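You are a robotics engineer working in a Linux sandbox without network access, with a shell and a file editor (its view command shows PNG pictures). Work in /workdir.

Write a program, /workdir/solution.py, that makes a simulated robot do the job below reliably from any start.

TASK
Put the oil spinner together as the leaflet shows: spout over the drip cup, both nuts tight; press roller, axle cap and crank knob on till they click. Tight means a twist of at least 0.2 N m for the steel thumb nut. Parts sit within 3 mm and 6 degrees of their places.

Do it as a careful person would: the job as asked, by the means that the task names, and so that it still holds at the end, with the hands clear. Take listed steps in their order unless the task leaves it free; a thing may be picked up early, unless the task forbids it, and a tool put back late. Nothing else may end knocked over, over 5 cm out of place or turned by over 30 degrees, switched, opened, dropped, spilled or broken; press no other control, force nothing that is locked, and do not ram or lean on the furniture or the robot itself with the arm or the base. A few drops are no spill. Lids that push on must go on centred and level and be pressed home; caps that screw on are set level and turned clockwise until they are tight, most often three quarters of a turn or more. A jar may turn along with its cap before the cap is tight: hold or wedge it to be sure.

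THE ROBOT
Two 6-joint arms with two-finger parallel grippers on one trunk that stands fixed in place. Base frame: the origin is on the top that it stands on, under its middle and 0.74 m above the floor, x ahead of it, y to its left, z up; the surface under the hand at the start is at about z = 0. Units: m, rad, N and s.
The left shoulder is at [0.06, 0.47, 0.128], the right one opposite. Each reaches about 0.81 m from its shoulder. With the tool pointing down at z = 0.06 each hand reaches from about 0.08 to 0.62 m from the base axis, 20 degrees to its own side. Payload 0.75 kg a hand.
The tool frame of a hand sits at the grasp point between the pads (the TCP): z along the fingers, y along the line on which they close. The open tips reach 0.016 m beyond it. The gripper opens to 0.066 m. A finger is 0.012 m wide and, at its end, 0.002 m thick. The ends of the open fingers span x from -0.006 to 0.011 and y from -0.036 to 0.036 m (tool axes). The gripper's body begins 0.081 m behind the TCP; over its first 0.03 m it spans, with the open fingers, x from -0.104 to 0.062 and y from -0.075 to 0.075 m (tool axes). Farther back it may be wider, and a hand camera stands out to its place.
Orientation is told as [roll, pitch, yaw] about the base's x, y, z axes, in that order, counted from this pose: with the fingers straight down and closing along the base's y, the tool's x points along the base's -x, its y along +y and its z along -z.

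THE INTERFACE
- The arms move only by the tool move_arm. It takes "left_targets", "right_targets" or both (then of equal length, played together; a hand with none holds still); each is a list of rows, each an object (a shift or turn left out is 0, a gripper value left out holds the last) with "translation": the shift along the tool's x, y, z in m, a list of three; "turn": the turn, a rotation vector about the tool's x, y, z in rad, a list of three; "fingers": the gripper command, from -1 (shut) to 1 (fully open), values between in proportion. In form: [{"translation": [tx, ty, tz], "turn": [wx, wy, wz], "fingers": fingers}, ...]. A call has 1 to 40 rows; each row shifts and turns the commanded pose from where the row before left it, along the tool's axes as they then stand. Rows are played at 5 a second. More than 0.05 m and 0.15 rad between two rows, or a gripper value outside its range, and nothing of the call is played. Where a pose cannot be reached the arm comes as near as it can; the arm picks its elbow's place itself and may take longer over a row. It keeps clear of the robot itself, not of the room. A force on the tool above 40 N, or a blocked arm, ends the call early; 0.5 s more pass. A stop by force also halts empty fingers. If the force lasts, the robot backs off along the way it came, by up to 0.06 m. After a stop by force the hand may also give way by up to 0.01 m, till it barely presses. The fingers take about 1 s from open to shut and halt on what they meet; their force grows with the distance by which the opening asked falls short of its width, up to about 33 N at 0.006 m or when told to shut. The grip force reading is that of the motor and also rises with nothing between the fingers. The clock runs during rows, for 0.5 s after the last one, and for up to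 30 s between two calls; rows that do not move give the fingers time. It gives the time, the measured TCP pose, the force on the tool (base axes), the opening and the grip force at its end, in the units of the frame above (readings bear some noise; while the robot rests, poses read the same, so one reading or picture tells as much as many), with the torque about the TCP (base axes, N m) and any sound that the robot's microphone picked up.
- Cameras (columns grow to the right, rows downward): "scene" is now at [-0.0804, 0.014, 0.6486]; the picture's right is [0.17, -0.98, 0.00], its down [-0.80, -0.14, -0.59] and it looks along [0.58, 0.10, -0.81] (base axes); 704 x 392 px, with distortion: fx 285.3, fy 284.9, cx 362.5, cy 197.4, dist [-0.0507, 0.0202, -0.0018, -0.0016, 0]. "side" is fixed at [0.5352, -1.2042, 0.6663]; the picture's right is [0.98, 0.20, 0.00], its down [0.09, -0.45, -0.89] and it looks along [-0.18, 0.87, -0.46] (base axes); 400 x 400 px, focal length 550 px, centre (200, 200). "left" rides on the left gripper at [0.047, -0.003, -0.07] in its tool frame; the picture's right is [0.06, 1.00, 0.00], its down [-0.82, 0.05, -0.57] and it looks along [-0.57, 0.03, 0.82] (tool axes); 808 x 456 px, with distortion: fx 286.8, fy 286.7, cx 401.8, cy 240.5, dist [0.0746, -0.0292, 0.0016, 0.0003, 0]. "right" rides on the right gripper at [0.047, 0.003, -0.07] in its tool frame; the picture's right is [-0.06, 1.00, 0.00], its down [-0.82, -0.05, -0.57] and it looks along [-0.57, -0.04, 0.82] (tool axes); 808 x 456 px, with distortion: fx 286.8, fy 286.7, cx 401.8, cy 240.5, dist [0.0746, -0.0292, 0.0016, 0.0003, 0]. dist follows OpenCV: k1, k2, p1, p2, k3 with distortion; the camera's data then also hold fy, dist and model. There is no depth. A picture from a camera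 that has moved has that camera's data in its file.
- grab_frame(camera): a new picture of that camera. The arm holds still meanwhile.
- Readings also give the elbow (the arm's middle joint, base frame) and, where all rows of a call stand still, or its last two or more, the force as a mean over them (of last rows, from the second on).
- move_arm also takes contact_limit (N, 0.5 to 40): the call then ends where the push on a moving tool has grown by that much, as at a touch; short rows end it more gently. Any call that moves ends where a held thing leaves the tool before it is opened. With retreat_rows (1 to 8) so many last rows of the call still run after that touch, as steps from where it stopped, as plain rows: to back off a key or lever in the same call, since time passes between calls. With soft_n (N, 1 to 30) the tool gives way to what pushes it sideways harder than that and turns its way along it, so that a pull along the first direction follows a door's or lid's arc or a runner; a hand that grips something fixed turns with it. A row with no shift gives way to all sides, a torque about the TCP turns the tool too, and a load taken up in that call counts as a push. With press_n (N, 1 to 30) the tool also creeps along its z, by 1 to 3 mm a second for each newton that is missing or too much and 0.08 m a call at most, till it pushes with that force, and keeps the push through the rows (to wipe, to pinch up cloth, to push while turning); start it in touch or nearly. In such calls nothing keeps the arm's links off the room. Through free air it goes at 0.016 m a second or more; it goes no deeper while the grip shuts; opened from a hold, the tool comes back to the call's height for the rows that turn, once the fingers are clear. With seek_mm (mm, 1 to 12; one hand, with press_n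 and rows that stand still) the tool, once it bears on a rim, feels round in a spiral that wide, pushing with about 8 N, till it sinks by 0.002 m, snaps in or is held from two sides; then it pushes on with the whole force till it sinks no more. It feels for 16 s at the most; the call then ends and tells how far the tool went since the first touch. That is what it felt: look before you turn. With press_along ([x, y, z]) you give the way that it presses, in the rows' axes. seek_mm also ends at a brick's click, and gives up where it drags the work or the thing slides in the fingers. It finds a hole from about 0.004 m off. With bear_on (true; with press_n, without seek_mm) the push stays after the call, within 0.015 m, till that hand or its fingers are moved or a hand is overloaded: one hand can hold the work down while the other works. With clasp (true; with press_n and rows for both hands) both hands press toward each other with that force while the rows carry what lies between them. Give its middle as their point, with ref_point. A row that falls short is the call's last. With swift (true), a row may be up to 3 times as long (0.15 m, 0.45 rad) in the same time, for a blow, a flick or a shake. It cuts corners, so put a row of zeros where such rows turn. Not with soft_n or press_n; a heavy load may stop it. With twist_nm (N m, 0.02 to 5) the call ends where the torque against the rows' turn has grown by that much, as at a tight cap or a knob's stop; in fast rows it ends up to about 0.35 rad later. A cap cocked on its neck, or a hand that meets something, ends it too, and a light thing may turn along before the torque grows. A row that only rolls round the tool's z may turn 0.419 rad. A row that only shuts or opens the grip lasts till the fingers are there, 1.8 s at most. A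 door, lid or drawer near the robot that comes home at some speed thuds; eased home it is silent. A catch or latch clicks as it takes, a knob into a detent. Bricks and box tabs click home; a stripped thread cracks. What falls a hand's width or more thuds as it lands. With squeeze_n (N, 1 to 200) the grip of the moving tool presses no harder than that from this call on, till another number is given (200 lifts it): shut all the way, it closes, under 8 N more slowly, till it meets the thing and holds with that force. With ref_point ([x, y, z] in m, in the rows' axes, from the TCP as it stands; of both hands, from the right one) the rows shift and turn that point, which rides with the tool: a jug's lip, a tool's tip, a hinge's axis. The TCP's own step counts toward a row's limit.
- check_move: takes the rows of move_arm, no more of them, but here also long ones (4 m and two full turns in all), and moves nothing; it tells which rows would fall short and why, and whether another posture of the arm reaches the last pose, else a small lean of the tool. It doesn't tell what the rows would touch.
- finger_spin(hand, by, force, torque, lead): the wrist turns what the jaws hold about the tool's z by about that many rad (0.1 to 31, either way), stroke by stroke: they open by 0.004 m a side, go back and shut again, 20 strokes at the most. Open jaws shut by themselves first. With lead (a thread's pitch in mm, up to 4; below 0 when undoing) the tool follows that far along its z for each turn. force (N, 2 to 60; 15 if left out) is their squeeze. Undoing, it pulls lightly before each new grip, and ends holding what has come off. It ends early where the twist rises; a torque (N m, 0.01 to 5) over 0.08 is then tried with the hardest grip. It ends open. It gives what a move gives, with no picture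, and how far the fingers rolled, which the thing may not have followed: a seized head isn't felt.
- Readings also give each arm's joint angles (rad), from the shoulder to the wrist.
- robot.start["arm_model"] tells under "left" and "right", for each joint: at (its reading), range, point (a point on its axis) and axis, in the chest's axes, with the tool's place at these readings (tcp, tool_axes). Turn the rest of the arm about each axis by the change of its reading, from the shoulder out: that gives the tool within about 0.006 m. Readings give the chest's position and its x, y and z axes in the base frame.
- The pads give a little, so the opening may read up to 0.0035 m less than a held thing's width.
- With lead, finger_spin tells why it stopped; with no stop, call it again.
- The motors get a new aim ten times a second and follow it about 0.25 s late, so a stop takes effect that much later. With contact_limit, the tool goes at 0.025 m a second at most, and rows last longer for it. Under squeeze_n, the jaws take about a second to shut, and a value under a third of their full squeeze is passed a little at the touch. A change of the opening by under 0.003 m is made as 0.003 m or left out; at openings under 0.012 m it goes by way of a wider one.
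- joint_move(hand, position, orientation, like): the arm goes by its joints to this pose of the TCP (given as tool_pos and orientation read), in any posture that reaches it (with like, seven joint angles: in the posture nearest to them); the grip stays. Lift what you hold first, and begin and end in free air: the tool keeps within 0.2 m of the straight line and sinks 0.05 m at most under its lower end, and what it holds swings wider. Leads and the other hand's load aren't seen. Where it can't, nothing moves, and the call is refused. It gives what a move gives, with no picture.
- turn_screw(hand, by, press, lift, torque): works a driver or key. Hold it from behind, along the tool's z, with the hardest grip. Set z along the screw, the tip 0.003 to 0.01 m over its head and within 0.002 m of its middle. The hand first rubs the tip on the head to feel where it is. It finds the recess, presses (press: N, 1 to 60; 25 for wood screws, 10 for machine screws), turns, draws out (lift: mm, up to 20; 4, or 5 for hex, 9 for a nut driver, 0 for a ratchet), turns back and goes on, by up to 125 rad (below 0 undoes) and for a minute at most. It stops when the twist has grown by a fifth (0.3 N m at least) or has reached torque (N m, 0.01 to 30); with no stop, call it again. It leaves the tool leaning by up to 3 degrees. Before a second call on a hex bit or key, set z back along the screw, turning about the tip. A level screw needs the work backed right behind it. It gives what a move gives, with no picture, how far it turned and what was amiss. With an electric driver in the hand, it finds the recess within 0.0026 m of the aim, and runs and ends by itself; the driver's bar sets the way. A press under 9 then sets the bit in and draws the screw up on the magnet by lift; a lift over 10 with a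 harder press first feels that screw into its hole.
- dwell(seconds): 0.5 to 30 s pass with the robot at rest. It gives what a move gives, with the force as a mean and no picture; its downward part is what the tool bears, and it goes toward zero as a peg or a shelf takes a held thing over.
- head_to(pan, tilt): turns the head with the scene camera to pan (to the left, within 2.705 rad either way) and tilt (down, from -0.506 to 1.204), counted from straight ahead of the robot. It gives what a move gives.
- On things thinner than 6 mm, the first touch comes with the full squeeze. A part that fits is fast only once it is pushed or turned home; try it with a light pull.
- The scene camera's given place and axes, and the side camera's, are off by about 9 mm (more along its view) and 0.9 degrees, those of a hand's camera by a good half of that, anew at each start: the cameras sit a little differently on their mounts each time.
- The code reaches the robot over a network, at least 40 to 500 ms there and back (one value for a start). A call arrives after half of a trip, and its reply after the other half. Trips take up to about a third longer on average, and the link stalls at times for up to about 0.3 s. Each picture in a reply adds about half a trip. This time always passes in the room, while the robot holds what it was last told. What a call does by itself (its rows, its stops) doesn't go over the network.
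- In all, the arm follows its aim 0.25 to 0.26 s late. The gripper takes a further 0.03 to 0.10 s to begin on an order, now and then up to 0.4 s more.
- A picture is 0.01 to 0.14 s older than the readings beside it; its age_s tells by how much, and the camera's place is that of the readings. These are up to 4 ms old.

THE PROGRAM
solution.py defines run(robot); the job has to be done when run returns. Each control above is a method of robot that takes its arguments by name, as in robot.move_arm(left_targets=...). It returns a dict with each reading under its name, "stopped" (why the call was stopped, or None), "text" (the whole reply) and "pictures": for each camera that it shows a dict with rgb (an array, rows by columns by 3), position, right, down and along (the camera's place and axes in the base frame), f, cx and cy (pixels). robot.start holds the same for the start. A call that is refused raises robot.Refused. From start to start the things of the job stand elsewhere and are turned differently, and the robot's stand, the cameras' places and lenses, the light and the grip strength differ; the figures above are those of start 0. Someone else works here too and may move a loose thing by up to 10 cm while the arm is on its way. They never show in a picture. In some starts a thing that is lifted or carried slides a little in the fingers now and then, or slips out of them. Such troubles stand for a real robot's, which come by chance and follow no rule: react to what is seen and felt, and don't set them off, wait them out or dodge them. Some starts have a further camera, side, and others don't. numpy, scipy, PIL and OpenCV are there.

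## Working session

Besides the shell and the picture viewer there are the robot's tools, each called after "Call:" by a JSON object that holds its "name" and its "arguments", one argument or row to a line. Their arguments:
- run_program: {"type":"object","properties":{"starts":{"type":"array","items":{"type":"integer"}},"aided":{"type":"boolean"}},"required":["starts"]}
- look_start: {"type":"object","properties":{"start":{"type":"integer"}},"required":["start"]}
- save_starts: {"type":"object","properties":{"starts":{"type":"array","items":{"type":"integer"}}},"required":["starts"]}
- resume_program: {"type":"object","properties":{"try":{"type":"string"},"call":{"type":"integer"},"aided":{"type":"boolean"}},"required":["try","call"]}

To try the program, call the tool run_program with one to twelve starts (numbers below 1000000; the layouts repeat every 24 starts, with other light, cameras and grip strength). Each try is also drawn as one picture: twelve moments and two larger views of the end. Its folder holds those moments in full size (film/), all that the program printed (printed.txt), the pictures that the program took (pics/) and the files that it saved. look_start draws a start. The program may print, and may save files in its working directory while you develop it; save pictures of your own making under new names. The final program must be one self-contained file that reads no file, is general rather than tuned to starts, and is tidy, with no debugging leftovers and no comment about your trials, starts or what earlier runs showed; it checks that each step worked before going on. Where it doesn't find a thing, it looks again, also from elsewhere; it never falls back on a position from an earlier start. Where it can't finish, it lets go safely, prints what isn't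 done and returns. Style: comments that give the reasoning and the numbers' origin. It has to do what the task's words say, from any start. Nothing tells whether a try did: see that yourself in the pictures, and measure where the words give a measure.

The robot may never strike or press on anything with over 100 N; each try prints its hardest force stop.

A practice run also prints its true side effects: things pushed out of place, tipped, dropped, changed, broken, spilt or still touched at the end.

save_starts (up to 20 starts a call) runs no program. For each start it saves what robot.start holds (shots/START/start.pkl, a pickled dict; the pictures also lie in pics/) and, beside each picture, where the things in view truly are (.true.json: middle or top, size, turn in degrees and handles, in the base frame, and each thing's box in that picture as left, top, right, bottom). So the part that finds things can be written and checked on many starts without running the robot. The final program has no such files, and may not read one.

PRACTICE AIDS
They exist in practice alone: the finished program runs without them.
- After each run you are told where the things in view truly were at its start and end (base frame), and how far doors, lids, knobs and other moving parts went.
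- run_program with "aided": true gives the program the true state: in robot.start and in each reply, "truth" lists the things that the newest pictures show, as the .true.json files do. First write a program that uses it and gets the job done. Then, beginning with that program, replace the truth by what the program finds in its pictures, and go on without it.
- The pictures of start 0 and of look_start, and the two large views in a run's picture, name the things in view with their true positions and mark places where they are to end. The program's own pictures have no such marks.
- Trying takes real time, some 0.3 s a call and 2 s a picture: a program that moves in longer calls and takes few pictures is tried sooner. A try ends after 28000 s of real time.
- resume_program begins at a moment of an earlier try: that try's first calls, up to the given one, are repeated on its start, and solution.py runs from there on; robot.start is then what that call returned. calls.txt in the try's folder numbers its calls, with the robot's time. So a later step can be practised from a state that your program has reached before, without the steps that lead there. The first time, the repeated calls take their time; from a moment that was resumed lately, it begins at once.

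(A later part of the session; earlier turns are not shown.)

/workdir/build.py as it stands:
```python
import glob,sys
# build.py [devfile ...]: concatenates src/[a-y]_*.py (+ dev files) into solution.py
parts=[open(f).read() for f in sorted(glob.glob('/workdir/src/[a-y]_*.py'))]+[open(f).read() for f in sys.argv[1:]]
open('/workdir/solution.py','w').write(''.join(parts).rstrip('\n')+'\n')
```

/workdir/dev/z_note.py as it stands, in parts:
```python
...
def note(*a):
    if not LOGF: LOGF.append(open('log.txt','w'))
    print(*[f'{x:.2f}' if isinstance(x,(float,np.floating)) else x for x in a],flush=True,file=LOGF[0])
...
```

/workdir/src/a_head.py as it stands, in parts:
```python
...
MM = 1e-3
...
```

```bash
cd /workdir; sed -n '/==== step 8/,$p' runs/023_start0/log.txt | cut -c1-260 | grep -v '^      \[v' | head -130
```

```text
==== step 8 call 273 time 458.30 cpu 63.22
chain thumb nut 15.52 [('right', np.int64(9)), ('left', np.int64(4))]
move thumb nut right False 37.00
      T [ 66.09 103.78   7.  ] tilt 0 yaw 48.00 [0.0, 0.014] B [0.325, 0.033] -88.00 
measure thumb nut 0.42 [-1.47 -0.67 -0.06]
      T [ 66.09 103.78   7.  ] tilt 0 yaw 48.00 [0.0, 0.014] B [0.325, 0.033] -88.00 
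measure thumb nut 0.54 [-0.04  0.77 -0.23]
gripped thumb nut 24.10 33.10
      T [ 65.02 101.82   7.  ] tilt 1 yaw 42.00 [0.0, 0.014] B [0.325, 0.033] -88.00  inhand err [-0.47  0.5   0.3 ]
grip thumb nut 0.53 127 [-0.    0.18  0.   -1.08 -0.18  0.44] free 0.86 0.76 [-0.24  1.4   0.19 -0.14 -0.01  0.35]
      T [-156.18 -272.69   68.  ] tilt 0 yaw 72.00 [0.061, 0.075] B [0.325, 0.033] -88.00  inhand err [ 0.57  0.83 -0.12]
slip? thumb nut 0.92 0.09 [-0.01  0.    0.01 -0.11 -0.03  0.24] 24.10
measure thumb nut 0.44 [-1.62 -1.74 -0.04]
chain thumb nut 0.68 [('left', np.int64(4))]
move thumb nut left True 0.00
measure thumb nut 0.65 [ 0.46 -0.03 -0.04]
measure thumb nut 0.05 [-8.09 -7.35  0.  ]
MISHAP the thumb nut is no longer where it was
found thumb nut 0.65 [0.18 0.2  0.01] 0.00
chain thumb nut 0.68 [('left', np.int64(4))]
move thumb nut left True -0.00
measure thumb nut 0.56 [ 0.36 -0.69 -0.03]
measure thumb nut 0.57 [-0.3  -0.23 -0.03]
gripped thumb nut 24.60 32.80
      T [-168.93 -179.19    7.  ] tilt 0 yaw 81.00 [0.0, 0.014] B [0.325, 0.033] -88.00  inhand err [-1.31  1.78  0.07]
grip thumb nut 0.63 112 [ 0.    0.02 -0.    0.13  0.12  0.03] free 0.76 0.71 [ 0.4   1.58 -0.01  0.   -0.02  0.12]
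      T [-108.75   -3.18  197.  ] tilt 1 yaw 243.00 [0.19, 0.205] B [0.325, 0.033] -88.00  inhand err [-0.78 -0.44 -0.12]
slip? thumb nut 0.85 0.27 [-0.6   0.73  0.02 -0.03  0.06 -0.05] 24.20
base 0.73 218 [-0.02  0.06 -0.22 -0.55 -0.04 -0.02]
   off [ 0.59  0.17 -0.35  2.97  2.99 24.6 ]
      T [-112.64   -0.04  179.  ] tilt 0 yaw 243.00 [0.172, 0.186] B [0.325, 0.033] -88.00  inhand err [-0.32 -0.19  0.07]
slip? thumb nut 0.88 0.23 [-0.37  0.58  0.01 -0.03  0.03 -0.05] 24.20
base 0.83 187 [ 0.01  0.02  0.   -0.05  0.02  0.22]
   off [ 0.17  0.04 -0.37  1.08 -1.26  6.11]
settled 0.47 3.57
in -3.12 [ 0.17  0.09 -0.33  0.15 -0.23 -0.52] [6.5, -4.8, 11.5]
stroke 5.36 5.36 None [0.23, 0.23, 0.08] [3.8, -3.8, -3.0] [-0.27 -0.25 -0.    0.26 -0.14 -0.44] 24.20
   regrip 0.24 24.50
stroke 5.38 10.73 None [0.24, 0.27, 0.06] [7.0, -6.5, 0.8] [-0.32 -0.14 -0.    0.64  0.04 -1.52] 24.10
   regrip 0.63 24.60
stroke 5.37 16.10 None [0.28, 0.03, 0.05] [2.4, -3.6, 0.1] [ 0.25 -0.54  0.   -0.05  0.19 -0.47] 24.60
   regrip 0.30 24.80
stroke 5.37 21.47 None [-0.42, -0.19, 0.08] [-9.5, 9.0, -13.0] [ 0.25 -0.54  0.    0.18  0.22 -1.43] 24.80
   regrip 0.40 24.60
stroke 5.38 26.85 None [0.16, -0.04, 0.04] [0.0, -0.8, 0.2] [ 0.36 -0.54  0.    0.14  0.13 -2.4 ] 24.50
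   regrip 0.10 24.10
stroke 5.37 32.22 None [-0.23, -0.22, 0.04] [-2.2, 1.9, 0.2] [-0.04  0.03  0.    0.03  0.07  0.4 ] 24.10
   regrip 0.57 24.60
stroke 5.38 37.60 None [-0.37, -0.2, 0.07] [-2.9, 4.2, -3.5] [ 0.14 -0.08  0.   -0.38  0.12 -0.79] 24.10
   regrip 0.45 24.60
   >> 345 move_arm stopped in row 10 (left hand): the torque grew by the amount asked; the commanded pose is now the measured one
stroke 0.87 38.47 stopped in row 10 (left hand): the torque grew by the amount asked; the commanded pose is now the measured one [0.22, 0.19, -0.13] [5.4, -6.4, 5.7] [-0.04 -0.13 -0.    0.05  0.32 -0.79] 24.20
   regrip 0.18 24.20
   >> 348 move_arm stopped in row 11 (left hand): the torque grew by the amount asked; the commanded pose is now the measured one
stroke 0.72 39.19 stopped in row 11 (left hand): the torque grew by the amount asked; the commanded pose is now the measured one [0.24, 0.19, -0.16] [6.9, -6.1, 4.9] [ 0.02  0.9  -0.    5.36 -0.45 -0.54] 23.20
   regrip 0.31 24.10
   >> 355 move_arm stopped in row 5 (left hand): the torque grew by the amount asked; the commanded pose is now the measured one
stroke 0.24 39.43 stopped in row 5 (left hand): the torque grew by the amount asked; the commanded pose is now the measured one [-0.07, 0.1, -0.44] [2.8, -2.5, 3.7] [ 1.01  1.54 -0.01  2.46  0.41 -0.53] 23.90
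      T [-111.64   -0.08  165.  ] tilt 0 yaw 213.00 [0.158, 0.172] B [0.326, 0.034] -88.00 
base 0.69 313 [-0.16  0.22  0.05 -0.27  1.23 -0.39]
seated thumb nut 0.44 140 [-0.33 -0.19 -0.   -0.61  0.37 -0.71]
==== step 9 call 358 time 661.50 cpu 70.30
chain thumb nut 0.83 [('right', np.int64(4))]
move thumb nut right True -0.00
      T [-111.64   -0.08  165.  ] tilt 0 yaw 213.00 [0.158, 0.172] B [0.326, 0.034] -88.00 
measure thumb nut 0.63 [-0.16 -0.18 -0.03]
      T [-111.64   -0.08  165.  ] tilt 0 yaw 213.00 [0.158, 0.172] B [0.326, 0.034] -88.00 
measure thumb nut 0.38 [-0.3  -0.02 -0.06]
gripped thumb nut 24.60 32.90
      T [ 199.27 -266.09    7.  ] tilt 0 yaw -24.00 [0.0, 0.014] B [0.326, 0.034] -88.00  inhand err [-1.43  0.04  0.09]
      T [-111.64   -0.08  165.  ] tilt 0 yaw 213.00 [0.158, 0.172] B [0.326, 0.034] -88.00 
grip thumb nut 0.57 128 [-0.    0.1   0.   -1.15 -0.16  0.15] free 0.73 0.63 [ 0.11  1.64 -0.    0.04 -0.01  0.07]
      T [113.5    0.06 191.  ] tilt 1 yaw 94.00 [0.184, 0.198] B [0.326, 0.034] -88.00  inhand err [-0.49 -1.25  0.63]
      T [-111.64   -0.08  165.  ] tilt 0 yaw 213.00 [0.158, 0.172] B [0.326, 0.034] -88.00 
slip? thumb nut 0.78 0.11 [-0.09  0.18 -0.    0.02  0.05 -0.07] 24.60
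base 0.58 284 [ 0.09  0.18 -0.46 -0.28  1.09  0.04]
   off [ 0.24  0.66 -0.13 -1.9  -0.76 18.39]
      T [112.5   0.1 177. ] tilt 0 yaw 94.00 [0.17, 0.184] B [0.326, 0.034] -88.00  inhand err [-0.31 -1.02  0.83]
      T [-111.64   -0.08  165.  ] tilt 0 yaw 213.00 [0.158, 0.172] B [0.326, 0.034] -88.00 
slip? thumb nut 0.79 0.09 [ 0.29 -0.01 -0.02 -0.02  0.03  0.04] 24.60
base 0.59 244 [-0.02  0.03  0.05 -0.14 -0.16 -0.26]
   off [ 0.25  0.28 -0.21 -0.94 -0.95  4.24]
settled 0.28 1.60
in -2.71 [-0.13 -0.07 -0.17  1.37 -0.49 -0.11] [16.1, 21.2, 7.8]
stroke 5.31 5.31 None [-0.16, 0.09, 0.08] [0.7, 1.1, -0.3] [ 0.48 -0.44  0.    2.12  0.26 -1.71] 24.10
   regrip 1.39 24.40
stroke 5.30 10.61 None [0.2, 0.07, 0.07] [-1.3, -1.1, -2.6] [ 0.08 -0.34  0.    2.4   0.22 -2.05] 24.20
   regrip 0.65 24.40
stroke 5.30 15.90 None [0.01, -0.24, 0.06] [-0.5, 0.2, 0.3] [ 0.19 -0.33  0.   -0.83 -0.45 -0.32] 24.40
   regrip 0.49 24.20
stroke 5.30 21.21 None [-0.35, 0.02, 0.04] [7.5, 10.9, 6.8] [ 0.   -0.06  0.    0.66 -0.61 -1.57] 24.10
   regrip 0.16 24.20
stroke 5.30 26.51 None [-0.13, -0.03, 0.06] [2.0, 3.3, -1.1] [ 0.28  0.07 -0.    0.68 -0.41 -1.74] 24.10
   regrip 0.61 24.40
stroke 5.30 31.81 None [0.23, -0.32, 0.05] [-7.4, -7.5, -3.5] [ 0.45  0.2  -0.    1.2  -0.26 -2.51] 24.10
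   regrip 0.58 24.40
stroke 5.30 37.11 None [0.25, -0.28, 0.06] [-7.6, -10.3, -6.4] [ 0.62 -0.88  0.    0.54 -0.39  0.57] 24.10
   regrip 0.41 24.40
   >> 418 move_arm stopped in row 22 (right hand): the torque grew by the amount asked; the commanded pose is now the measured one
stroke 2.13 39.24 stopped in row 22 (right hand): the torque grew by the amount asked; the commanded pose is now the measured one [0.2, -0.01, -0.12] [2.6, 3.0, 3.2] [ 0.07  0.9  -0.    5.04 -1.44  0.95] 23.40
   regrip 1.02 24.10
   >> 427 move_arm stopped in row 9 (right hand): the held thing left the tool; the commanded pose is now the measured one
stroke 0.63 39.87 stopped in row 9 (right hand): the held thing left the tool; the commanded pose is now the measured one [0.25, -0.08, 0.0] [1.1, 1.2, 1.5] [ 0.77 -0.48  0.    3.   -7.07 -6.76] 0.00
   regrip 0.18 12.20
MISHAP the fingers did not shut on the nut
MISHAP the thumb nut is nowhere to be seen
MISHAP the thumb nut is nowhere to be seen
MISHAP the thumb nut is nowhere to be seen
   >> 443 move_arm right hand out of reach, approached as far as the arm can: row 4 (row 4: joint 5 at its end (1 is at the shoulder); short by 0.008 m and 0.0 rad)
MISHAP the thumb nut is nowhere to be seen
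MISHAP the thumb nut is nowhere to be seen
MISHAP the thumb nut is nowhere to be seen
Traceback (most recent call last):
  File "solution.py", line 2044, in run
    b.do(STEPS[k])
    ~~~~^^^^^^^^^^
  File "solution.py", line 1955, in do
    raise Mishap("too many attempts")
<run_path>.Mishap: too many attempts
```

```bash
cd /workdir; sed -n '/==== step 8/,$p' runs/023_start10/log.txt | cut -c1-260 | grep -v '^      \[v' | grep -v '^      T' | sed 's/; the commanded pose is now the measured one//' | head -70; grep -h gripped runs/0*/log.txt | awk '{print $NF}' | sort | uniq -c | sort -rn | head -20 | tr '\n' ' '
```

```text
==== step 8 call 246 time 422.20 cpu 58.83
chain thumb nut 10.76 [('right', np.int64(4)), ('left', np.int64(4))]
move thumb nut right False 0.00
measure thumb nut 0.61 [ 0.65  1.07 -0.05]
measure thumb nut 0.37 [ 0.21  0.03 -0.1 ]
gripped thumb nut 24.80 21.80
grip thumb nut 0.73 118 [-0.    0.11  0.   -0.25 -0.11  0.43] free 0.90 0.85 [ 0.2   1.85  0.   -0.2  -0.07  0.36]
slip? thumb nut 0.79 0.12 [-0.06 -0.07  0.   -0.12 -0.    0.28] 24.80
measure thumb nut 0.54 [-0.47  0.66 -0.01]
chain thumb nut 0.75 [('left', np.int64(4))]
move thumb nut left True 0.00
measure thumb nut 0.66 [-0.95 -2.73 -0.07]
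measure thumb nut 0.56 [-0.31 -0.17 -0.15]
gripped thumb nut 24.80 22.00
grip thumb nut 0.75 127 [ 0.01  0.1  -0.   -0.83  0.18  0.26] free 0.83 0.72 [ 0.1   0.86 -0.    0.   -0.01  0.04]
slip? thumb nut 0.88 0.29 [-0.14  1.07 -0.    0.06  0.06 -0.03] 24.10
base 0.66 298 [-0.25  0.28  0.24  0.18  0.17 -0.14]
   off [-0.11  0.72 -0.34 -1.33  0.33 20.65]
slip? thumb nut 0.91 0.28 [-0.28  1.18  0.01  0.12  0.02 -0.08] 24.10
base 0.73 239 [-0.01  0.1   0.16 -0.32  0.14  0.08]
   off [ 0.28  0.1  -0.07 -1.16  1.42  5.28]
settled 0.48 2.58
in -2.11 [-0.05  0.   -0.06  0.91 -0.26  0.49] [7.7, -19.5, 5.6]
stroke 5.31 5.31 None [0.09, -0.07, 0.06] [-4.0, 7.2, -3.9] [ 0.17  0.17 -0.    1.    1.47 -4.72] 24.50
   regrip 0.59 24.10
stroke 5.30 10.60 None [-0.01, -0.24, 0.06] [-2.5, 3.5, -0.6] [-0.64  0.08  0.   -0.    1.14 -2.43] 24.10
   regrip 0.35 24.10
stroke 5.30 15.90 None [0.48, 0.16, 0.04] [4.3, -9.6, 6.3] [ 0.15 -0.52  0.    0.28  1.17 -1.64] 24.10
   regrip 0.36 24.50
stroke 5.30 21.20 None [-0.21, -0.03, 0.08] [-5.1, 10.1, -3.4] [-0.07 -0.06 -0.   -0.54  1.43 -1.3 ] 24.10
   regrip 0.59 24.10
stroke 5.30 26.50 None [0.41, 0.2, 0.06] [3.5, -7.6, 3.2] [ 0.03 -0.52  0.   -0.13  1.12  0.25] 24.10
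   regrip 0.65 24.50
stroke 5.30 31.80 None [0.41, 0.18, 0.05] [5.3, -13.6, 5.5] [-0.38 -0.96 -0.   -0.26  1.1  -2.24] 24.10
   regrip 0.69 24.50
stroke 5.30 37.10 None [0.51, -0.06, 0.06] [5.3, -12.2, 5.6] [-0.07  0.06  0.   -0.2   1.19 -2.16] 24.10
   regrip 0.55 24.50
stroke 5.30 42.40 None [-0.09, -0.1, 0.05] [-4.5, 8.1, -1.8] [ 0.82 -1.16  0.01 -2.37  0.34  2.08] 24.50
   regrip 0.60 24.50
   >> 332 move_arm stopped in row 38 (left hand): the torque grew by the amount asked
stroke 3.90 46.30 stopped in row 38 (left hand): the torque grew by the amount asked [-0.18, -0.18, -0.18] [4.2, -8.2, 6.5] [ 0.71  0.87 -0.01  8.76 -0.39 -1.62] 20.10
   >> 340 move_arm stopped in row 1 (left hand): the held thing left the tool
   regrip 0.95 0.00
MISHAP the fingers did not shut on the nut
chain thumb nut 11.97 [('right', np.int64(4)), ('left', np.int64(4))]
move thumb nut right False 0.00
measure thumb nut 0.56 [-0.18 -0.05 -0.05]
measure thumb nut 0.37 [ 0.28  0.31 -0.06]
gripped thumb nut 24.80 22.30
grip thumb nut 0.63 118 [ 0.    0.04 -0.   -0.3  -0.09  0.23] free 0.81 0.76 [ 0.26  1.18  0.01 -0.36 -0.13  0.73]
slip? thumb nut 0.84 0.31 [-0.41  0.82  0.   -0.17  0.06  0.29] 24.80
measure thumb nut 0.54 [-0.87  1.95 -0.01]
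chain thumb nut 1.95 [('left', np.int64(4))]
move thumb nut left True 0.00
measure thumb nut 0.60 [-0.94 -2.65 -0.05]
measure thumb nut 0.49 [-0.13  0.2  -0.13]
gripped thumb nut 24.50 21.90
grip thumb nut 0.76 123 [ 0.    0.11 -0.   -1.03  0.2   0.28] free 0.87 0.75 [ 0.14  1.12 -0.   -0.12 -0.    0.16]
slip? thumb nut 0.77 2.00 [-0.41  2.85  0.02 -0.03  0.05  1.5 ] 24.10
SLIPPED
base 0.65 332 [-0.13  0.05  0.08 -0.55  0.22  0.07]
   off [-0.65 -3.19 -0.53  0.63  0.72 23.1 ]
slip? thumb nut 0.90 0.12 [ 0.08 -0.26  0.01 -0.12 -0.04  0.19] 24.10
base 0.68 272 [-0.1  -0.05 -0.02 -0.29 -0.05 -0.63]
   off [-0.48  0.39 -0.11 -2.98 -0.41  6.64]
settled 0.17 3.84
in 3.74 [ 0.26 -0.91 -0.34  0.16  0.01  6.34] [9.2, -19.7, 9.6]
stroke 5.30 5.30 None [0.07, -0.03, 0.05] [2.1, -1.8, -0.6] [  1.68  -0.38   0.01   1.63   1.43 -12.04] 24.10
   regrip 0.62 24.80
stroke 5.30 10.60 None [-0.05, -0.08, 0.06] [5.8, -12.1, 6.1] [-0.47  0.99  0.    2.51 -1.43 -4.94] 24.80
      5 33.10       4 32.90       3 33.30       3 32.80       3 32.70       3 21.80       2 33.00       2 32.60       2 32.50       2 22.20       2 22.00       2 21.90       1 8.70       1 7.30       1 6.50       1 33.60       1 33.50       1 32.40       1 22.50       1 22.30 
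```

```bash
cd /workdir; sed -n '/==== step 0/,/==== step 8/p' runs/023_start10/log.txt | cut -c1-200 | grep -E '^(====|move|measure|grip |slip|SLIP|seated|drum yaw|MISHAP|BLOCK|in |   >>)' | head -120
```

```text
==== step 0 call 64 time 121.70 cpu 38.26
move bearing bush right True 30.00
measure bearing bush 0.65 [-0.76 -1.66  0.03]
measure bearing bush 0.50 [-0.56 -0.24 -0.17]
grip bearing bush 0.57 116 [ 0.   -0.14 -0.    0.39 -0.03  0.24] free 0.76 0.58 [ 0.12 -1.21 -0.02 -0.79 -0.15  1.56]
slip? bearing bush 0.62 0.46 [ 0.08 -1.58 -0.04 -0.27 -0.01  0.92] 20.70
slip? bearing bush 0.67 0.44 [ 0.27 -1.45 -0.14 -0.42 -0.01  1.18] 20.70
in -6.54 [ 0.29 -0.16  0.16 -0.16 -0.46 28.46] [1.9, 4.1, 8.4]
seated bearing bush 0.58 102 [ 0.99 -0.39 -0.   -0.23 -0.5   0.82]
==== step 1 call 85 time 169.50 cpu 39.84
move drip cup right True 0.00
measure drip cup 0.52 [-1.3   0.37  0.07]
measure drip cup 0.39 [ 0.03  0.44 -0.11]
grip drip cup 0.59 236 [ 0.02  0.32 -0.    0.82  0.09 -0.24] free 0.58 0.42 [ 0.75  0.43 -0.03  0.1  -0.11 -0.19]
slip? drip cup 0.55 0.74 [-0.6  -0.09  0.06  0.15  0.25 -0.62] 47.60
slip? drip cup 0.58 1.11 [-0.31 -0.33  0.01  0.36  0.03 -1.17] 46.90
in -4.40 [ 0.08 -0.16 -0.02  1.34  0.52 -0.4 ] [3.0, 2.5, 6.1]
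seated drip cup 0.32 266 [0.99 0.17 0.   0.01 0.08 2.37]
==== step 2 call 102 time 193.00 cpu 41.65
measure drum 0.53 [ 0.12  0.14 -0.16]
move drum left True -0.00
measure drum 0.67 [ 0.12 -0.11  0.32]
measure drum 0.82 [0.16 0.16 0.47]
grip drum 0.89 144 [-0.   -0.03 -0.26  0.   -1.07  0.15] free 0.90 0.87 [-0.02  0.04  0.01 -0.01 -0.03  0.03]
slip? drum 0.95 2.38 [ 1.01 -0.07  0.16 -0.13 -0.03 -0.11] 2.40
SLIPPED
slip? drum 0.85 0.08 [ 0.05 -0.02 -0.01  0.01 -0.04 -0.11] 2.40
in -9.71 [ 0.08 -0.19 -0.05  0.99 -0.26 16.29] [2.2, -1.9, 3.8]
seated drum 0.68 218 [ 0.07 -0.07 -0.   -0.44  0.34 -0.38]
drum yaw False [0. 0. 0. 0. 0. 0.]
==== step 3 call 129 time 242.60 cpu 45.25
move basket left True 22.00
measure basket 0.53 [ 0.16 -0.31  0.25]
measure basket 0.51 [-0.4   0.38  0.97]
grip basket 0.77 269 [-0.1  -0.05  0.25 -0.47  0.15 -0.26] free 0.77 0.68 [-0.03 -0.03  0.02  0.02 -0.03 -0.01]
slip? basket 0.74 0.04 [-0.   -0.08  0.    0.06 -0.   -0.02] 6.80
slip? basket 0.79 0.13 [-0.04 -0.03  0.03  0.06 -0.08 -0.08] 6.80
in -11.44 [ 0.1   0.08 -0.38  0.13  0.5  13.56] [1.7, -2.1, 5.1]
seated basket 0.86 274 [-0.09  0.01  0.    0.37 -0.59  1.98]
==== step 4 call 149 time 270.80 cpu 46.87
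move lid left True 22.00
measure lid 0.52 [0.21 1.44 0.19]
measure lid 0.42 [-0.42 -0.23  0.3 ]
grip lid 0.64 207 [ 0.02 -0.2  -0.04  0.13 -0.05 -0.11] free 0.64 0.49 [ 0.03 -0.08 -0.01 -0.    0.01  0.01]
slip? lid 0.58 0.21 [-0.04 -0.14  0.02  0.02 -0.01  0.06] 28.60
slip? lid 0.62 0.27 [-0.14 -0.02  0.06  0.01 -0.01  0.06] 28.60
in -9.73 [ 0.12 -0.01 -0.08  0.84  0.87 37.77] [2.5, -2.2, 4.9]
seated lid 0.19 209 [-0.29  0.15  0.   -0.2  -0.67  0.8 ]
==== step 5 call 171 time 301.00 cpu 48.47
move spacer sleeve left True 30.00
measure spacer sleeve 0.75 [-0.49 -2.49  0.01]
measure spacer sleeve 0.66 [ 0.23 -0.99  0.1 ]
grip spacer sleeve 0.78 135 [-0.01  0.24  0.03 -0.19  0.1  -0.41] free 0.76 0.70 [-0.18  0.42  0.11 -0.11 -0.07  0.12]
slip? spacer sleeve 0.74 0.09 [ 0.01 -0.03 -0.   -0.   -0.04 -0.01] 16.70
slip? spacer sleeve 0.71 0.05 [ 0.    0.02 -0.   -0.02 -0.01 -0.  ] 16.70
in -8.16 [-0.23 -0.16  0.12  0.71 -1.09 51.84] [1.6, -2.9, 6.5]
seated spacer sleeve 0.37 116 [-0.21  0.57  0.01  1.01 -0.14  2.36]
==== step 6 call 192 time 328.40 cpu 50.76
move spacer sleeve right True 45.00
measure spacer sleeve 0.52 [ 0.75 -1.57 -0.05]
measure spacer sleeve 0.56 [ 0.38  0.12 -0.58]
grip spacer sleeve 0.85 140 [ 0.04 -0.01 -0.27  1.08  0.01 -0.2 ] free 0.85 0.74 [ 0.33 -0.3  -0.33  0.1   0.18 -0.21]
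slip? spacer sleeve 0.79 0.38 [-0.47  0.5   0.5  -0.09 -0.28  0.34] 17.00
slip? spacer sleeve 0.81 0.37 [-0.48  0.53  0.51 -0.1  -0.27  0.34] 17.00
in -10.34 [-0.24 -0.13 -0.15  1.08  1.06 49.66] [3.6, 4.2, 6.8]
seated spacer sleeve 0.62 93 [ 0.47 -0.46 -0.    0.48 -0.07 -0.52]
==== step 7 call 212 time 361.40 cpu 52.51
move bridge bar right False 8.00
measure bridge bar 0.78 [-3.35 -1.84 -0.07]
measure bridge bar 0.32 [-0.85  0.41 -0.17]
grip bridge bar 0.84 247 [-0.07  0.41  0.06 -3.65  0.02  0.98] free 0.80 0.72 [-0.39 -0.    0.04 -0.29 -0.04  0.19]
slip? bridge bar 0.34 3.34 [-0.2  -1.28  0.11 -0.32 -0.08  4.5 ] 35.70
measure bridge bar 0.88 [ 0.01 -0.41 -0.12]
move bridge bar left True 22.00
measure bridge bar 0.86 [-0.92 -1.98  0.1 ]
measure bridge bar 0.74 [ 0.02 -0.04  0.26]
grip bridge bar 0.92 216 [ 0.03 -0.02  0.44 -0.69  0.08  0.38] free 0.92 0.72 [-0.01 -0.01  0.01 -0.11  0.01  0.12]
slip? bridge bar 0.78 0.18 [-0.11  0.06  0.04 -0.07 -0.    0.13] 35.70
slip? bridge bar 0.88 0.15 [-0.21  0.01  0.08 -0.09 -0.01  0.15] 35.70
in -11.09 [ 0.28  0.13 -0.    0.27  0.17 12.91] [10.0, -22.6, 2.4]
seated bridge bar 0.45 181 [-0.02  0.09 -0.    0.27  1.05 -0.02]
==== step 8 call 246 time 422.20 cpu 58.83
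```

```bash
cd /workdir; sed -n '305,342p' runs/023_start10/calls.txt | cut -c1-150; grep -rh -i "finger_spin" runs/0*/log.txt runs/0*/printed.txt | cut -c1-420 | head; cat dev/z_nut.py | head -30
```

```text
305 537.6 s move_arm
306 538.6 s move_arm
307 539.8 s move_arm
308 548.3 s move_arm
309 551.1 s move_arm
310 552.5 s move_arm
311 556.2 s move_arm
312 557.2 s move_arm
313 558.2 s move_arm
314 569.6 s move_arm
315 572.3 s move_arm
316 573.7 s move_arm
317 577.5 s move_arm
318 578.4 s move_arm
319 579.4 s move_arm
320 580.4 s move_arm
321 581.3 s move_arm
322 582.2 s move_arm
323 583.2 s move_arm
324 584.2 s move_arm
325 595.6 s move_arm
326 598.3 s move_arm
327 599.7 s move_arm
328 603.5 s move_arm
329 604.4 s move_arm
330 605.4 s move_arm
331 606.4 s move_arm
332 616.0 s move_arm
333 617.6 s move_arm
334 618.6 s move_arm
335 619.5 s move_arm
336 620.5 s move_arm
337 621.4 s move_arm
338 622.4 s move_arm
339 623.4 s move_arm
340 625.2 s move_arm
341 627.1 s move_arm
342 629.3 s move_arm
   >> 275 finger_spin fingers rolled: 2.862 | strokes: 5 | stopped: the arm has no room for the strokes
   >> 296 finger_spin stopped: the force on the tool changed by as much as was asked; the commanded pose is now the measured one | fingers rolled: 2.793 | strokes: 2
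def run(robot):
    robot=Spy(robot);b=restore(robot,pickle.load(open(RESUME,'rb')));WATCH[0]=NUT
    for arm,nut in zip(b.arms,b.fitted[-2:]):
        z=0.165
        def hand(z,j6,base):
            P=base@shift(*nut.pose[:2,3],z+0.0045)@DOWNWARD@shift(z=-0.0155)
            q=arm.solve(P)[0];return P@spin(Z,j6-q[5])
        nut.pose[2,3]=z
        b.travel(arm,arm.solve(hand(z+0.04,-2.5,b.base))[0],0.04)
        view=arm.look();base=b.measure_base(arm,view,b.base)
        for k in range(10):
            arm.glide(hand(z,-2.5,base),0.3) if k==0 else None
            miss=arm.settle(hand(z,-2.5,base),np.array([0,0,0.01]),0.6*MM)
            arm.grip(0)
            q=arm.angles;note('stroke',k,'miss',miss/MM,'w',arm.opening/MM,arm.reading('wrist_torque'),arm.reading('contact_force'),'z',arm.pose[2,3]/MM)
            path=np.linspace(q,np.r_[q[:5],2.5],37)[1:]
            r=arm.drive(path,free=False,twist_nm=0.3)
            turned=arm.angles[5]-q[5];z-=turned/6.283*0.00125
            note('  turned',turned,arm.reading('wrist_torque'),arm.reading('contact_force'),(arm.angles-q)/DEG)
            if r['stopped']:
                robot.dwell(seconds=1);note(robot.last['text'].split('\n')[1:14:1])
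            arm.grip(0.04);view=arm.look();show(view,[(b.assembly(),base)])
            if r['stopped']: break
            q=arm.angles;arm.drive(np.linspace(q,np.r_[q[:5],-2.5],37)[1:])
        arm.send([shift(z=0.04)@arm.aim]);arm.take_aim();nut.pose[2,3]=0.158
    save(b,10)
```

```bash
cd /workdir; cat > dev/z_twist.py <<'E'
def run(robot):
    side='left'
    def T():
        r=robot.grab_frame(camera=side)
        t=min((t for t in r['truth'] if t['name']=='steel thumb nut'),key=lambda t:-t['centre'][2])
        b=[t for t in r['truth'] if t['name']=='spinner base']
        return t['yaw'],t['centre'],b and (b[0]['yaw'],b[0]['centre'][:2])
    def mv(rows,**k):
        r=robot.move_arm(**{side+'_targets':rows},**k);return r
    def st(tag,r):
        note(tag,'j6',r[side+'_joint angles'][6],'tq',r[side+'_wrist_torque'][2],'w',r[side+'_grip_width'],r[side+'_finger_force'],np.array(r[side+'_tool_pos'])/MM,(r['stopped'] or '')[:20],T())
    st('start',robot.dwell(seconds=0.5))
    for k in range(3):
        r=mv([{'turn':[0,0,0.05]}]*8,twist_nm=0.08);st('tw.08',r)
        if r['stopped']: break
    for tw in (0.08,0.12,0.16,0.2,0.24,0.28):
        r=mv([{'turn':[0,0,0.02]}]*15,twist_nm=tw);st(f'slow tw{tw}',r)
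        st('  dwell',robot.dwell(seconds=1))
        mv([{'fingers':0.1}]);mv([{'fingers':-1}])
    for tw in (0.2,0.24,0.28):
        r=mv([{'turn':[0,0,0.1]}]*4,twist_nm=tw);st(f'fast tw{tw}',r)
        mv([{'fingers':0.1}]);mv([{'fingers':-1}])
    r=mv([{'turn':[0,0,0.1]}]*3);st('plain',r)
    mv([{'fingers':0.1}]);mv([{'fingers':-1}])
    for tw in (0.08,0.12,0.16,0.2,0.24):
        r=mv([{'turn':[0,0,-0.02]}]*10,twist_nm=tw);st(f'back tw{tw}',r)
E
python build.py dev/z_note.py dev/z_twist.py
```

```text
(no output)
```

Call:
{"name": "resume_program", "arguments": {
  "try": "023_start10",
  "call": 324,
  "aided": true
}}

```text
start 10: the program ran to its end; ended at 668 s after 70 calls; force stops 0; side effects: spin nut0 is still touched; picture: runs/024_start10/film.png
truly, at the start (base frame, m): spinner base middle [0.382, -0.017, 0.084], turned 2.0 degrees; drip cup middle [0.093, -0.211, 0.014], turned 156.0 degrees; bearing bush middle [0.606, -0.294, 0.005], turned 151.0 degrees; spinner drum middle [0.482, 0.322, 0.04], turned -172.0 degrees; spinner basket middle [0.281, 0.261, 0.048], turned 141.0 degrees; spinner lid middle [0.272, 0.487, 0.011], turned 49.0 degrees; spacer sleeve middle [0.502, -0.34, 0.02], turned 131.0 degrees; spacer sleeve middle [0.154, -0.146, 0.02], turned -170.0 degrees; bridge bar middle [0.533, -0.4, 0.021], turned -175.0 degrees; hand wheel middle [0.395, -0.242, 0.013], turned -9.0 degrees; steel thumb nut middle [0.314, -0.34, 0.007], turned -125.0 degrees; steel thumb nut middle [0.248, -0.472, 0.007], turned -95.0 degrees; drive roller middle [0.205, -0.194, 0.009], turned 7.0 degrees; axle cap middle [0.215, -0.129, 0.007], turned -28.0 degrees; crank knob middle [0.607, 0.421, 0.009], turned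 -127.0 degrees; oil spinner leaflet middle [0.634, -0.01, 0.133], turned -90.0 degrees
truly, at the end (base frame, m): spinner base middle [0.382, -0.017, 0.084], turned 2.0 degrees; drip cup middle [0.384, -0.083, 0.028], turned 170.0 degrees; bearing bush middle [0.381, 0.024, 0.071], turned -173.0 degrees; spinner drum middle [0.381, 0.011, 0.09], turned 2.0 degrees; spinner basket middle [0.381, 0.024, 0.124], turned 129.0 degrees; spinner lid middle [0.381, 0.023, 0.135], turned -11.0 degrees; spacer sleeve middle [0.492, 0.027, 0.128], turned 56.0 degrees; spacer sleeve middle [0.268, 0.02, 0.128], turned -139.0 degrees; bridge bar middle [0.379, 0.024, 0.169], turned 2.0 degrees; hand wheel middle [0.395, -0.242, 0.013], turned -9.0 degrees; steel thumb nut middle [0.268, 0.02, 0.166], turned -40.0 degrees; steel thumb nut middle [0.248, -0.472, 0.007], turned -95.0 degrees; drive roller middle [0.205, -0.194, 0.009], turned 7.0 degrees; axle cap middle [0.215, -0.129, 0.007], turned -28.0 degrees; oil spinner leaflet middle [0.634, -0.01, 0.133], turned -90.0 degrees
```

```bash
cd /workdir; cat runs/024_start10/log.txt | cut -c1-200; sed -n '/==== step 8/,$p' runs/023_start10/log.txt | grep '^      T' | sed -n '3,12p' | cut -c1-120
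```

```text
start j6 2.65 tq -0.02 w 0.02 21.70 [270.6  21.2 175.6]  (156.0, [0.268, 0.02, 0.167], (2.0, [0.382, -0.017]))
tw.08 j6 2.26 tq 0.06 w 0.02 22.10 [271.   21.1 175.5]  (134.0, [0.268, 0.02, 0.166], (2.0, [0.382, -0.017]))
tw.08 j6 1.86 tq 0.07 w 0.02 22.80 [271.3  21.1 175.6]  (112.0, [0.268, 0.02, 0.166], (2.0, [0.382, -0.017]))
tw.08 j6 1.46 tq 0.06 w 0.02 21.70 [271.5  20.7 175.5]  (89.0, [0.268, 0.02, 0.166], (2.0, [0.382, -0.017]))
slow tw0.08 j6 1.17 tq 0.08 w 0.02 21.50 [271.4  20.3 175.3]  (72.0, [0.268, 0.02, 0.166], (2.0, [0.382, -0.017]))
  dwell j6 1.16 tq 0.07 w 0.02 21.90 [271.4  20.3 175.3]  (72.0, [0.268, 0.02, 0.166], (2.0, [0.382, -0.017]))
slow tw0.12 j6 0.86 tq 0.02 w 0.02 22.60 [270.3  20.3 172.9]  (56.0, [0.268, 0.02, 0.166], (2.0, [0.382, -0.017]))
  dwell j6 0.85 tq 0.05 w 0.02 22.10 [270.3  20.3 172.9]  (55.0, [0.268, 0.02, 0.166], (2.0, [0.382, -0.017]))
slow tw0.16 j6 0.56 tq 0.07 w 0.02 22.00 [270.   20.6 172.5]  (39.0, [0.268, 0.02, 0.166], (2.0, [0.382, -0.017]))
  dwell j6 0.56 tq 0.09 w 0.02 22.10 [270.   20.6 172.5]  (39.0, [0.268, 0.02, 0.166], (2.0, [0.382, -0.017]))
slow tw0.2 j6 0.26 tq 0.08 w 0.02 23.00 [270.   20.8 172.4]  (22.0, [0.268, 0.02, 0.166], (2.0, [0.382, -0.017]))
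  dwell j6 0.26 tq 0.05 w 0.02 22.00 [270.   20.8 172.4]  (22.0, [0.268, 0.02, 0.166], (2.0, [0.382, -0.017]))
slow tw0.24 j6 -0.04 tq 0.07 w 0.02 22.30 [270.3  20.7 172.4]  (5.0, [0.268, 0.02, 0.166], (2.0, [0.382, -0.017]))
  dwell j6 -0.04 tq 0.08 w 0.02 22.30 [270.3  20.7 172.4]  (5.0, [0.268, 0.02, 0.166], (2.0, [0.382, -0.017]))
slow tw0.28 j6 -0.34 tq 0.04 w 0.02 22.60 [270.6  20.7 172.5]  (-12.0, [0.268, 0.02, 0.166], (2.0, [0.382, -0.017]))
  dwell j6 -0.34 tq 0.06 w 0.02 22.00 [270.5  20.7 172.5]  (-12.0, [0.268, 0.02, 0.166], (2.0, [0.382, -0.017]))
fast tw0.2 j6 -0.74 tq 0.05 w 0.02 21.90 [270.5  20.6 172.4]  (-35.0, [0.268, 0.02, 0.166], (2.0, [0.382, -0.017]))
fast tw0.24 j6 -1.14 tq 0.04 w 0.02 21.80 [270.7  20.6 172.6]  (-56.0, [0.268, 0.02, 0.166], (2.0, [0.382, -0.017]))
fast tw0.28 j6 -1.54 tq 0.06 w 0.02 22.50 [270.7  20.5 172.6]  (-79.0, [0.268, 0.02, 0.166], (2.0, [0.382, -0.017]))
plain j6 -1.84 tq 0.08 w 0.02 22.70 [270.6  20.3 172.5]  (-97.0, [0.268, 0.02, 0.166], (2.0, [0.382, -0.017]))
back tw0.08 j6 -1.66 tq -0.05 w 0.02 22.00 [270.8  20.3 172.6]  (-86.0, [0.268, 0.02, 0.166], (2.0, [0.382, -0.017]))
back tw0.12 j6 -1.46 tq -0.06 w 0.02 21.70 [270.8  20.4 172.6]  (-75.0, [0.268, 0.02, 0.166], (2.0, [0.382, -0.017]))
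back tw0.16 j6 -1.25 tq -0.04 w 0.02 22.20 [270.7  20.5 172.7]  (-63.0, [0.268, 0.02, 0.166], (2.0, [0.382, -0.017]))
back tw0.2 j6 -1.06 tq -0.03 w 0.02 21.90 [270.6  20.6 172.7]  (-52.0, [0.268, 0.02, 0.166], (2.0, [0.382, -0.017]))
back tw0.24 j6 -0.85 tq -0.06 w 0.02 21.70 [270.5  20.6 172.7]  (-40.0, [0.268, 0.02, 0.166], (2.0, [0.382, -0.017]))
      T [-229.28   41.05    7.  ] tilt 0 yaw -68.00 [0.0, 0.014] B [0.382, -0.017] 2.00  inhand err [-0.83 -0.52  0.23]
      T [-110.64   -0.11  194.  ] tilt 1 yaw 101.00 [0.187, 0.201] B [0.382, -0.017] 2.00  inhand err [ 0.14 -0.8   0.78
      T [-109.68   -1.15  179.  ] tilt 0 yaw 101.00 [0.172, 0.186] B [0.382, -0.017] 2.00  inhand err [ 0.14 -0.71  0.94
      T [-111.64   -0.08  165.  ] tilt 0 yaw 43.00 [0.158, 0.172] B [0.381, -0.017] 2.00 
      T [-111.64   -0.08  165.  ] tilt 0 yaw 43.00 [0.158, 0.172] B [0.381, -0.017] 2.00 
      T [-111.64   -0.08  165.  ] tilt 0 yaw 43.00 [0.158, 0.172] B [0.381, -0.017] 2.00 
      T [-148.8  -491.08    7.  ] tilt 0 yaw -97.00 [0.0, 0.014] B [0.381, -0.017] 2.00  inhand err [ 1.46 -1.27  0.11]
      T [-111.64   -0.08  165.  ] tilt 0 yaw 43.00 [0.158, 0.172] B [0.381, -0.017] 2.00 
      T [-229.31   40.05   57.  ] tilt 1 yaw -7.00 [0.05, 0.064] B [0.381, -0.017] 2.00  inhand err [-0.28 -2.56  0.38]
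      T [-111.64   -0.08  165.  ] tilt 0 yaw 43.00 [0.158, 0.172] B [0.381, -0.017] 2.00 
```

```bash
cd /workdir; python - <<'E'
s=open('dev/z_twist.py').read()
s=s.replace("""    for k in range(3):
        r=mv([{'turn':[0,0,0.05]}]*8,twist_nm=0.08);st('tw.08',r)""","""    mv([{'turn':[0,0,0.25]}]*20);mv([{'fingers':0.1}]);mv([{'turn':[0,0,-0.25]}]*20);mv([{'fingers':-1}]);st('pre',mv([{'turn':[0,0,0.24]}]*10))
    for k in range(5):
        r=mv([{'turn':[0,0,0.03]}]*10,twist_nm=0.08);st('tw.08',r)""")
s=s.replace("r[side+'_grip_width']","r[side+'_grip_width']/MM")
open('dev/z_twist.py','w').write(s)
E
python build.py dev/z_note.py dev/z_twist.py
```

```text
(no output)
```

Call:
{"name": "resume_program", "arguments": {
  "try": "023_start10",
  "call": 324,
  "aided": true
}}

```text
start 10: the program ran to its end; ended at 683 s after 78 calls; force stops 0; side effects: spin nut0 is still touched; picture: runs/025_start10/film.png
truly, at the start (base frame, m): spinner base middle [0.382, -0.017, 0.084], turned 2.0 degrees; drip cup middle [0.093, -0.211, 0.014], turned 156.0 degrees; bearing bush middle [0.606, -0.294, 0.005], turned 151.0 degrees; spinner drum middle [0.482, 0.322, 0.04], turned -172.0 degrees; spinner basket middle [0.281, 0.261, 0.048], turned 141.0 degrees; spinner lid middle [0.272, 0.487, 0.011], turned 49.0 degrees; spacer sleeve middle [0.502, -0.34, 0.02], turned 131.0 degrees; spacer sleeve middle [0.154, -0.146, 0.02], turned -170.0 degrees; bridge bar middle [0.533, -0.4, 0.021], turned -175.0 degrees; hand wheel middle [0.395, -0.242, 0.013], turned -9.0 degrees; steel thumb nut middle [0.314, -0.34, 0.007], turned -125.0 degrees; steel thumb nut middle [0.248, -0.472, 0.007], turned -95.0 degrees; drive roller middle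 [0.205, -0.194, 0.009], turned 7.0 degrees; axle cap middle [0.215, -0.129, 0.007], turned -28.0 degrees; crank knob middle [0.607, 0.421, 0.009], turned -127.0 degrees; oil spinner leaflet middle [0.634, -0.01, 0.133], turned -90.0 degrees
truly, at the end (base frame, m): spinner base middle [0.379, -0.015, 0.084], turned 0.0 degrees; drip cup middle [0.38, -0.081, 0.028], turned 168.0 degrees; spinner drum middle [0.379, 0.014, 0.09], turned 0.0 degrees; spinner basket middle [0.379, 0.027, 0.124], turned 127.0 degrees; spinner lid middle [0.379, 0.026, 0.135], turned -12.0 degrees; spacer sleeve middle [0.49, 0.027, 0.128], turned 55.0 degrees; spacer sleeve middle [0.267, 0.025, 0.128], turned -139.0 degrees; bridge bar middle [0.379, 0.026, 0.168], turned 0.0 degrees; hand wheel middle [0.395, -0.242, 0.013], turned -9.0 degrees; steel thumb nut middle [0.267, 0.025, 0.165], turned 44.0 degrees; steel thumb nut middle [0.248, -0.472, 0.007], turned -95.0 degrees; drive roller middle [0.205, -0.194, 0.009], turned 7.0 degrees; axle cap middle [0.215, -0.129, 0.007], turned -28.0 degrees; oil spinner leaflet middle [0.634, -0.01, 0.133], turned -90.0 degrees
```

```bash
cd /workdir; cat runs/025_start10/log.txt | cut -c1-200
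```

```text
start j6 2.65 tq -0.02 w 24.50 21.70 [270.6  21.2 175.6]  (156.0, [0.268, 0.02, 0.167], (2.0, [0.382, -0.017]))
pre j6 0.26 tq 0.08 w 25.20 22.00 [270.8  19.8 174.3]  (97.0, [0.268, 0.02, 0.165], (2.0, [0.382, -0.017]))
tw.08 j6 -0.04 tq 0.09 w 25.20 22.20 [270.6  19.8 174.2]  (80.0, [0.268, 0.02, 0.165], (2.0, [0.382, -0.017]))
tw.08 j6 -0.34 tq 0.14 w 25.20 22.40 [270.5  19.7 174.1]  (63.0, [0.268, 0.02, 0.165], (2.0, [0.382, -0.017]))
tw.08 j6 -0.64 tq 0.10 w 24.50 22.00 [270.1  19.5 173.5]  (57.0, [0.268, 0.02, 0.165], (2.0, [0.382, -0.017]))
tw.08 j6 -0.74 tq 0.01 w 24.10 22.60 [270.1  19.7 173.3] stopped in row 5 (le (57.0, [0.268, 0.02, 0.165], (2.0, [0.382, -0.017]))
slow tw0.08 j6 -0.76 tq -0.21 w 24.10 22.00 [270.1  19.8 173.3] stopped in row 3 (le (56.0, [0.268, 0.02, 0.165], (2.0, [0.382, -0.017]))
  dwell j6 -0.75 tq -0.11 w 24.10 21.70 [270.1  19.8 173.3]  (56.0, [0.268, 0.02, 0.165], (2.0, [0.382, -0.017]))
slow tw0.12 j6 -0.76 tq -0.17 w 24.10 21.80 [270.3  20.2 173.1] stopped in row 3 (le (56.0, [0.268, 0.02, 0.165], (2.0, [0.382, -0.017]))
  dwell j6 -0.76 tq -0.04 w 24.10 22.20 [270.3  20.2 173.1]  (56.0, [0.268, 0.02, 0.165], (2.0, [0.382, -0.017]))
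slow tw0.16 j6 -0.78 tq -0.07 w 24.10 21.70 [270.4  20.6 172.7] stopped in row 3 (le (56.0, [0.268, 0.02, 0.165], (2.0, [0.382, -0.017]))
  dwell j6 -0.77 tq -0.05 w 24.10 21.70 [270.4  20.6 172.7]  (56.0, [0.268, 0.02, 0.165], (2.0, [0.382, -0.017]))
slow tw0.2 j6 -0.85 tq 0.03 w 24.50 22.00 [270.4  20.9 172.5] stopped in row 6 (le (54.0, [0.268, 0.02, 0.165], (2.0, [0.382, -0.017]))
  dwell j6 -0.85 tq 0.00 w 24.50 22.20 [270.4  20.9 172.5]  (54.0, [0.268, 0.02, 0.165], (2.0, [0.382, -0.017]))
slow tw0.24 j6 -1.00 tq -0.05 w 24.80 21.70 [271.1  21.6 172.7] stopped in row 10 (l (51.0, [0.268, 0.02, 0.165], (2.0, [0.382, -0.017]))
  dwell j6 -1.00 tq -0.03 w 24.80 22.00 [271.1  21.7 172.7]  (51.0, [0.268, 0.02, 0.165], (2.0, [0.382, -0.017]))
slow tw0.28 j6 -1.28 tq 0.18 w 24.10 22.40 [273.8  23.1 172.6]  (50.0, [0.268, 0.02, 0.165], (2.0, [0.382, -0.017]))
  dwell j6 -1.28 tq 0.15 w 24.10 22.10 [273.9  23.1 172.6]  (50.0, [0.268, 0.02, 0.165], (2.0, [0.382, -0.017]))
fast tw0.2 j6 -1.58 tq -0.18 w 23.50 21.60 [275.7  22.8 172.4] stopped in row 4 (le (50.0, [0.268, 0.02, 0.165], (2.0, [0.382, -0.017]))
fast tw0.24 j6 -1.81 tq -0.05 w 22.10 22.20 [278.5  23.  172.3] stopped in row 4 (le (49.0, [0.268, 0.021, 0.165], (2.0, [0.381, -0.017]))
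fast tw0.28 j6 -2.19 tq 0.19 w 19.00 22.00 [282.1  21.4 173. ]  (44.0, [0.268, 0.023, 0.165], (2.0, [0.381, -0.016]))
plain j6 -2.50 tq 0.06 w 18.00 21.60 [280.1  19.8 173.1]  (43.0, [0.267, 0.025, 0.165], (1.0, [0.379, -0.015]))
back tw0.08 j6 -2.30 tq 0.01 w 0.00 16.80 [286.3  20.6 173.4]  (43.0, [0.267, 0.027, 0.165], (1.0, [0.379, -0.014]))
back tw0.12 j6 -2.10 tq -0.06 w 0.00 16.70 [287.1  22.1 173.4]  (43.0, [0.267, 0.025, 0.165], (0.0, [0.379, -0.015]))
back tw0.16 j6 -1.91 tq -0.04 w 0.00 17.00 [288.   23.7 173.4]  (44.0, [0.267, 0.025, 0.165], (0.0, [0.379, -0.015]))
back tw0.2 j6 -1.71 tq -0.08 w 0.00 16.80 [288.7  24.8 173.6]  (44.0, [0.267, 0.025, 0.165], (0.0, [0.379, -0.015]))
back tw0.24 j6 -1.51 tq -0.05 w 0.00 17.60 [289.1  26.3 173.7]  (44.0, [0.267, 0.025, 0.165], (0.0, [0.379, -0.015]))
```

```bash
cd /workdir; ls runs/023_start0/v01[01]*.jpg runs/023_start0/v029*.jpg runs/023_start0/v028*; grep -n -B1 -A1 "measure thumb nut 0.05" runs/023_start0/log.txt;  grep -n -A1 "grip drum" runs/023_start0/log.txt; grep -n -A1 "seated lid\|slip? bridge bar 0.34\|seated spacer sleeve 0.37\|seated drip cup" runs/023_start10/log.txt; cat dev/mont.py
```

```text
runs/023_start0/v0103_011.jpg
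runs/023_start0/v0106_012.jpg
runs/023_start0/v0108_013.jpg
runs/023_start0/v0110_014.jpg
runs/023_start0/v0112_015.jpg
runs/023_start0/v0114_016.jpg
runs/023_start0/v0287_064.jpg
runs/023_start0/v0290_065.jpg
runs/023_start0/v0292_066.jpg
runs/023_start0/v0298_067.jpg
392-      [v0290_065]
393:measure thumb nut 0.05 [-8.09 -7.35  0.  ]
394-      [v0292_066]
140:grip drum 0.21 196 [-0.06  0.01  0.1  -0.07 -0.27  0.03] free 0.22 0.20 [-0.77 -0.4   0.53 -0.08 -0.16 -1.37]
141-      [v0114_016]
--
159:grip drum 0.79 80 [-0.06  0.16  0.05 -0.32  0.83 -0.09] free 0.82 0.76 [-0.34 -0.2  -0.3  -0.16  0.06  0.42]
160-      [v0130_021]
122:seated drip cup 0.32 266 [0.99 0.17 0.   0.01 0.08 2.37]
123-      [v0102_011]
--
213:seated lid 0.19 209 [-0.29  0.15  0.   -0.2  -0.67  0.8 ]
214-      [v0171_030]
--
241:seated spacer sleeve 0.37 116 [-0.21  0.57  0.01  1.01 -0.14  2.36]
242-      [v0192_036]
--
289:slip? bridge bar 0.34 3.34 [-0.2  -1.28  0.11 -0.32 -0.08  4.5 ] 35.70
290-measure bridge bar 0.88 [ 0.01 -0.41 -0.12]
import sys,cv2,numpy as np
# mont.py out cols scale x0 y0 x1 y1 files...
a=sys.argv; cols=int(a[2]); s=float(a[3]); x0,y0,x1,y1=map(int,a[4:8])
ims=[]
for f in a[8:]:
    im=cv2.imread(f)[y0:y1,x0:x1]
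    im=cv2.resize(im,None,fx=s,fy=s,interpolation=cv2.INTER_CUBIC if s>1 else cv2.INTER_AREA)
    cv2.putText(im,f.split('/')[-1][:-4],(3,14),0,0.45,(0,255,255),1); ims.append(im)
while len(ims)%cols: ims.append(ims[0]*0)
cv2.imwrite(a[1],np.vstack([np.hstack(ims[i:i+cols]) for i in range(0,len(ims),cols)]))
```

```bash
cd /workdir; R=runs/023_start0; python dev/mont.py /tmp/m.png 2 0.75 0 0 1212 684 $R/v0112_015.jpg $R/v0114_016.jpg $R/v0290_065.jpg $R/v0292_066.jpg
```

```text
(no output)
```

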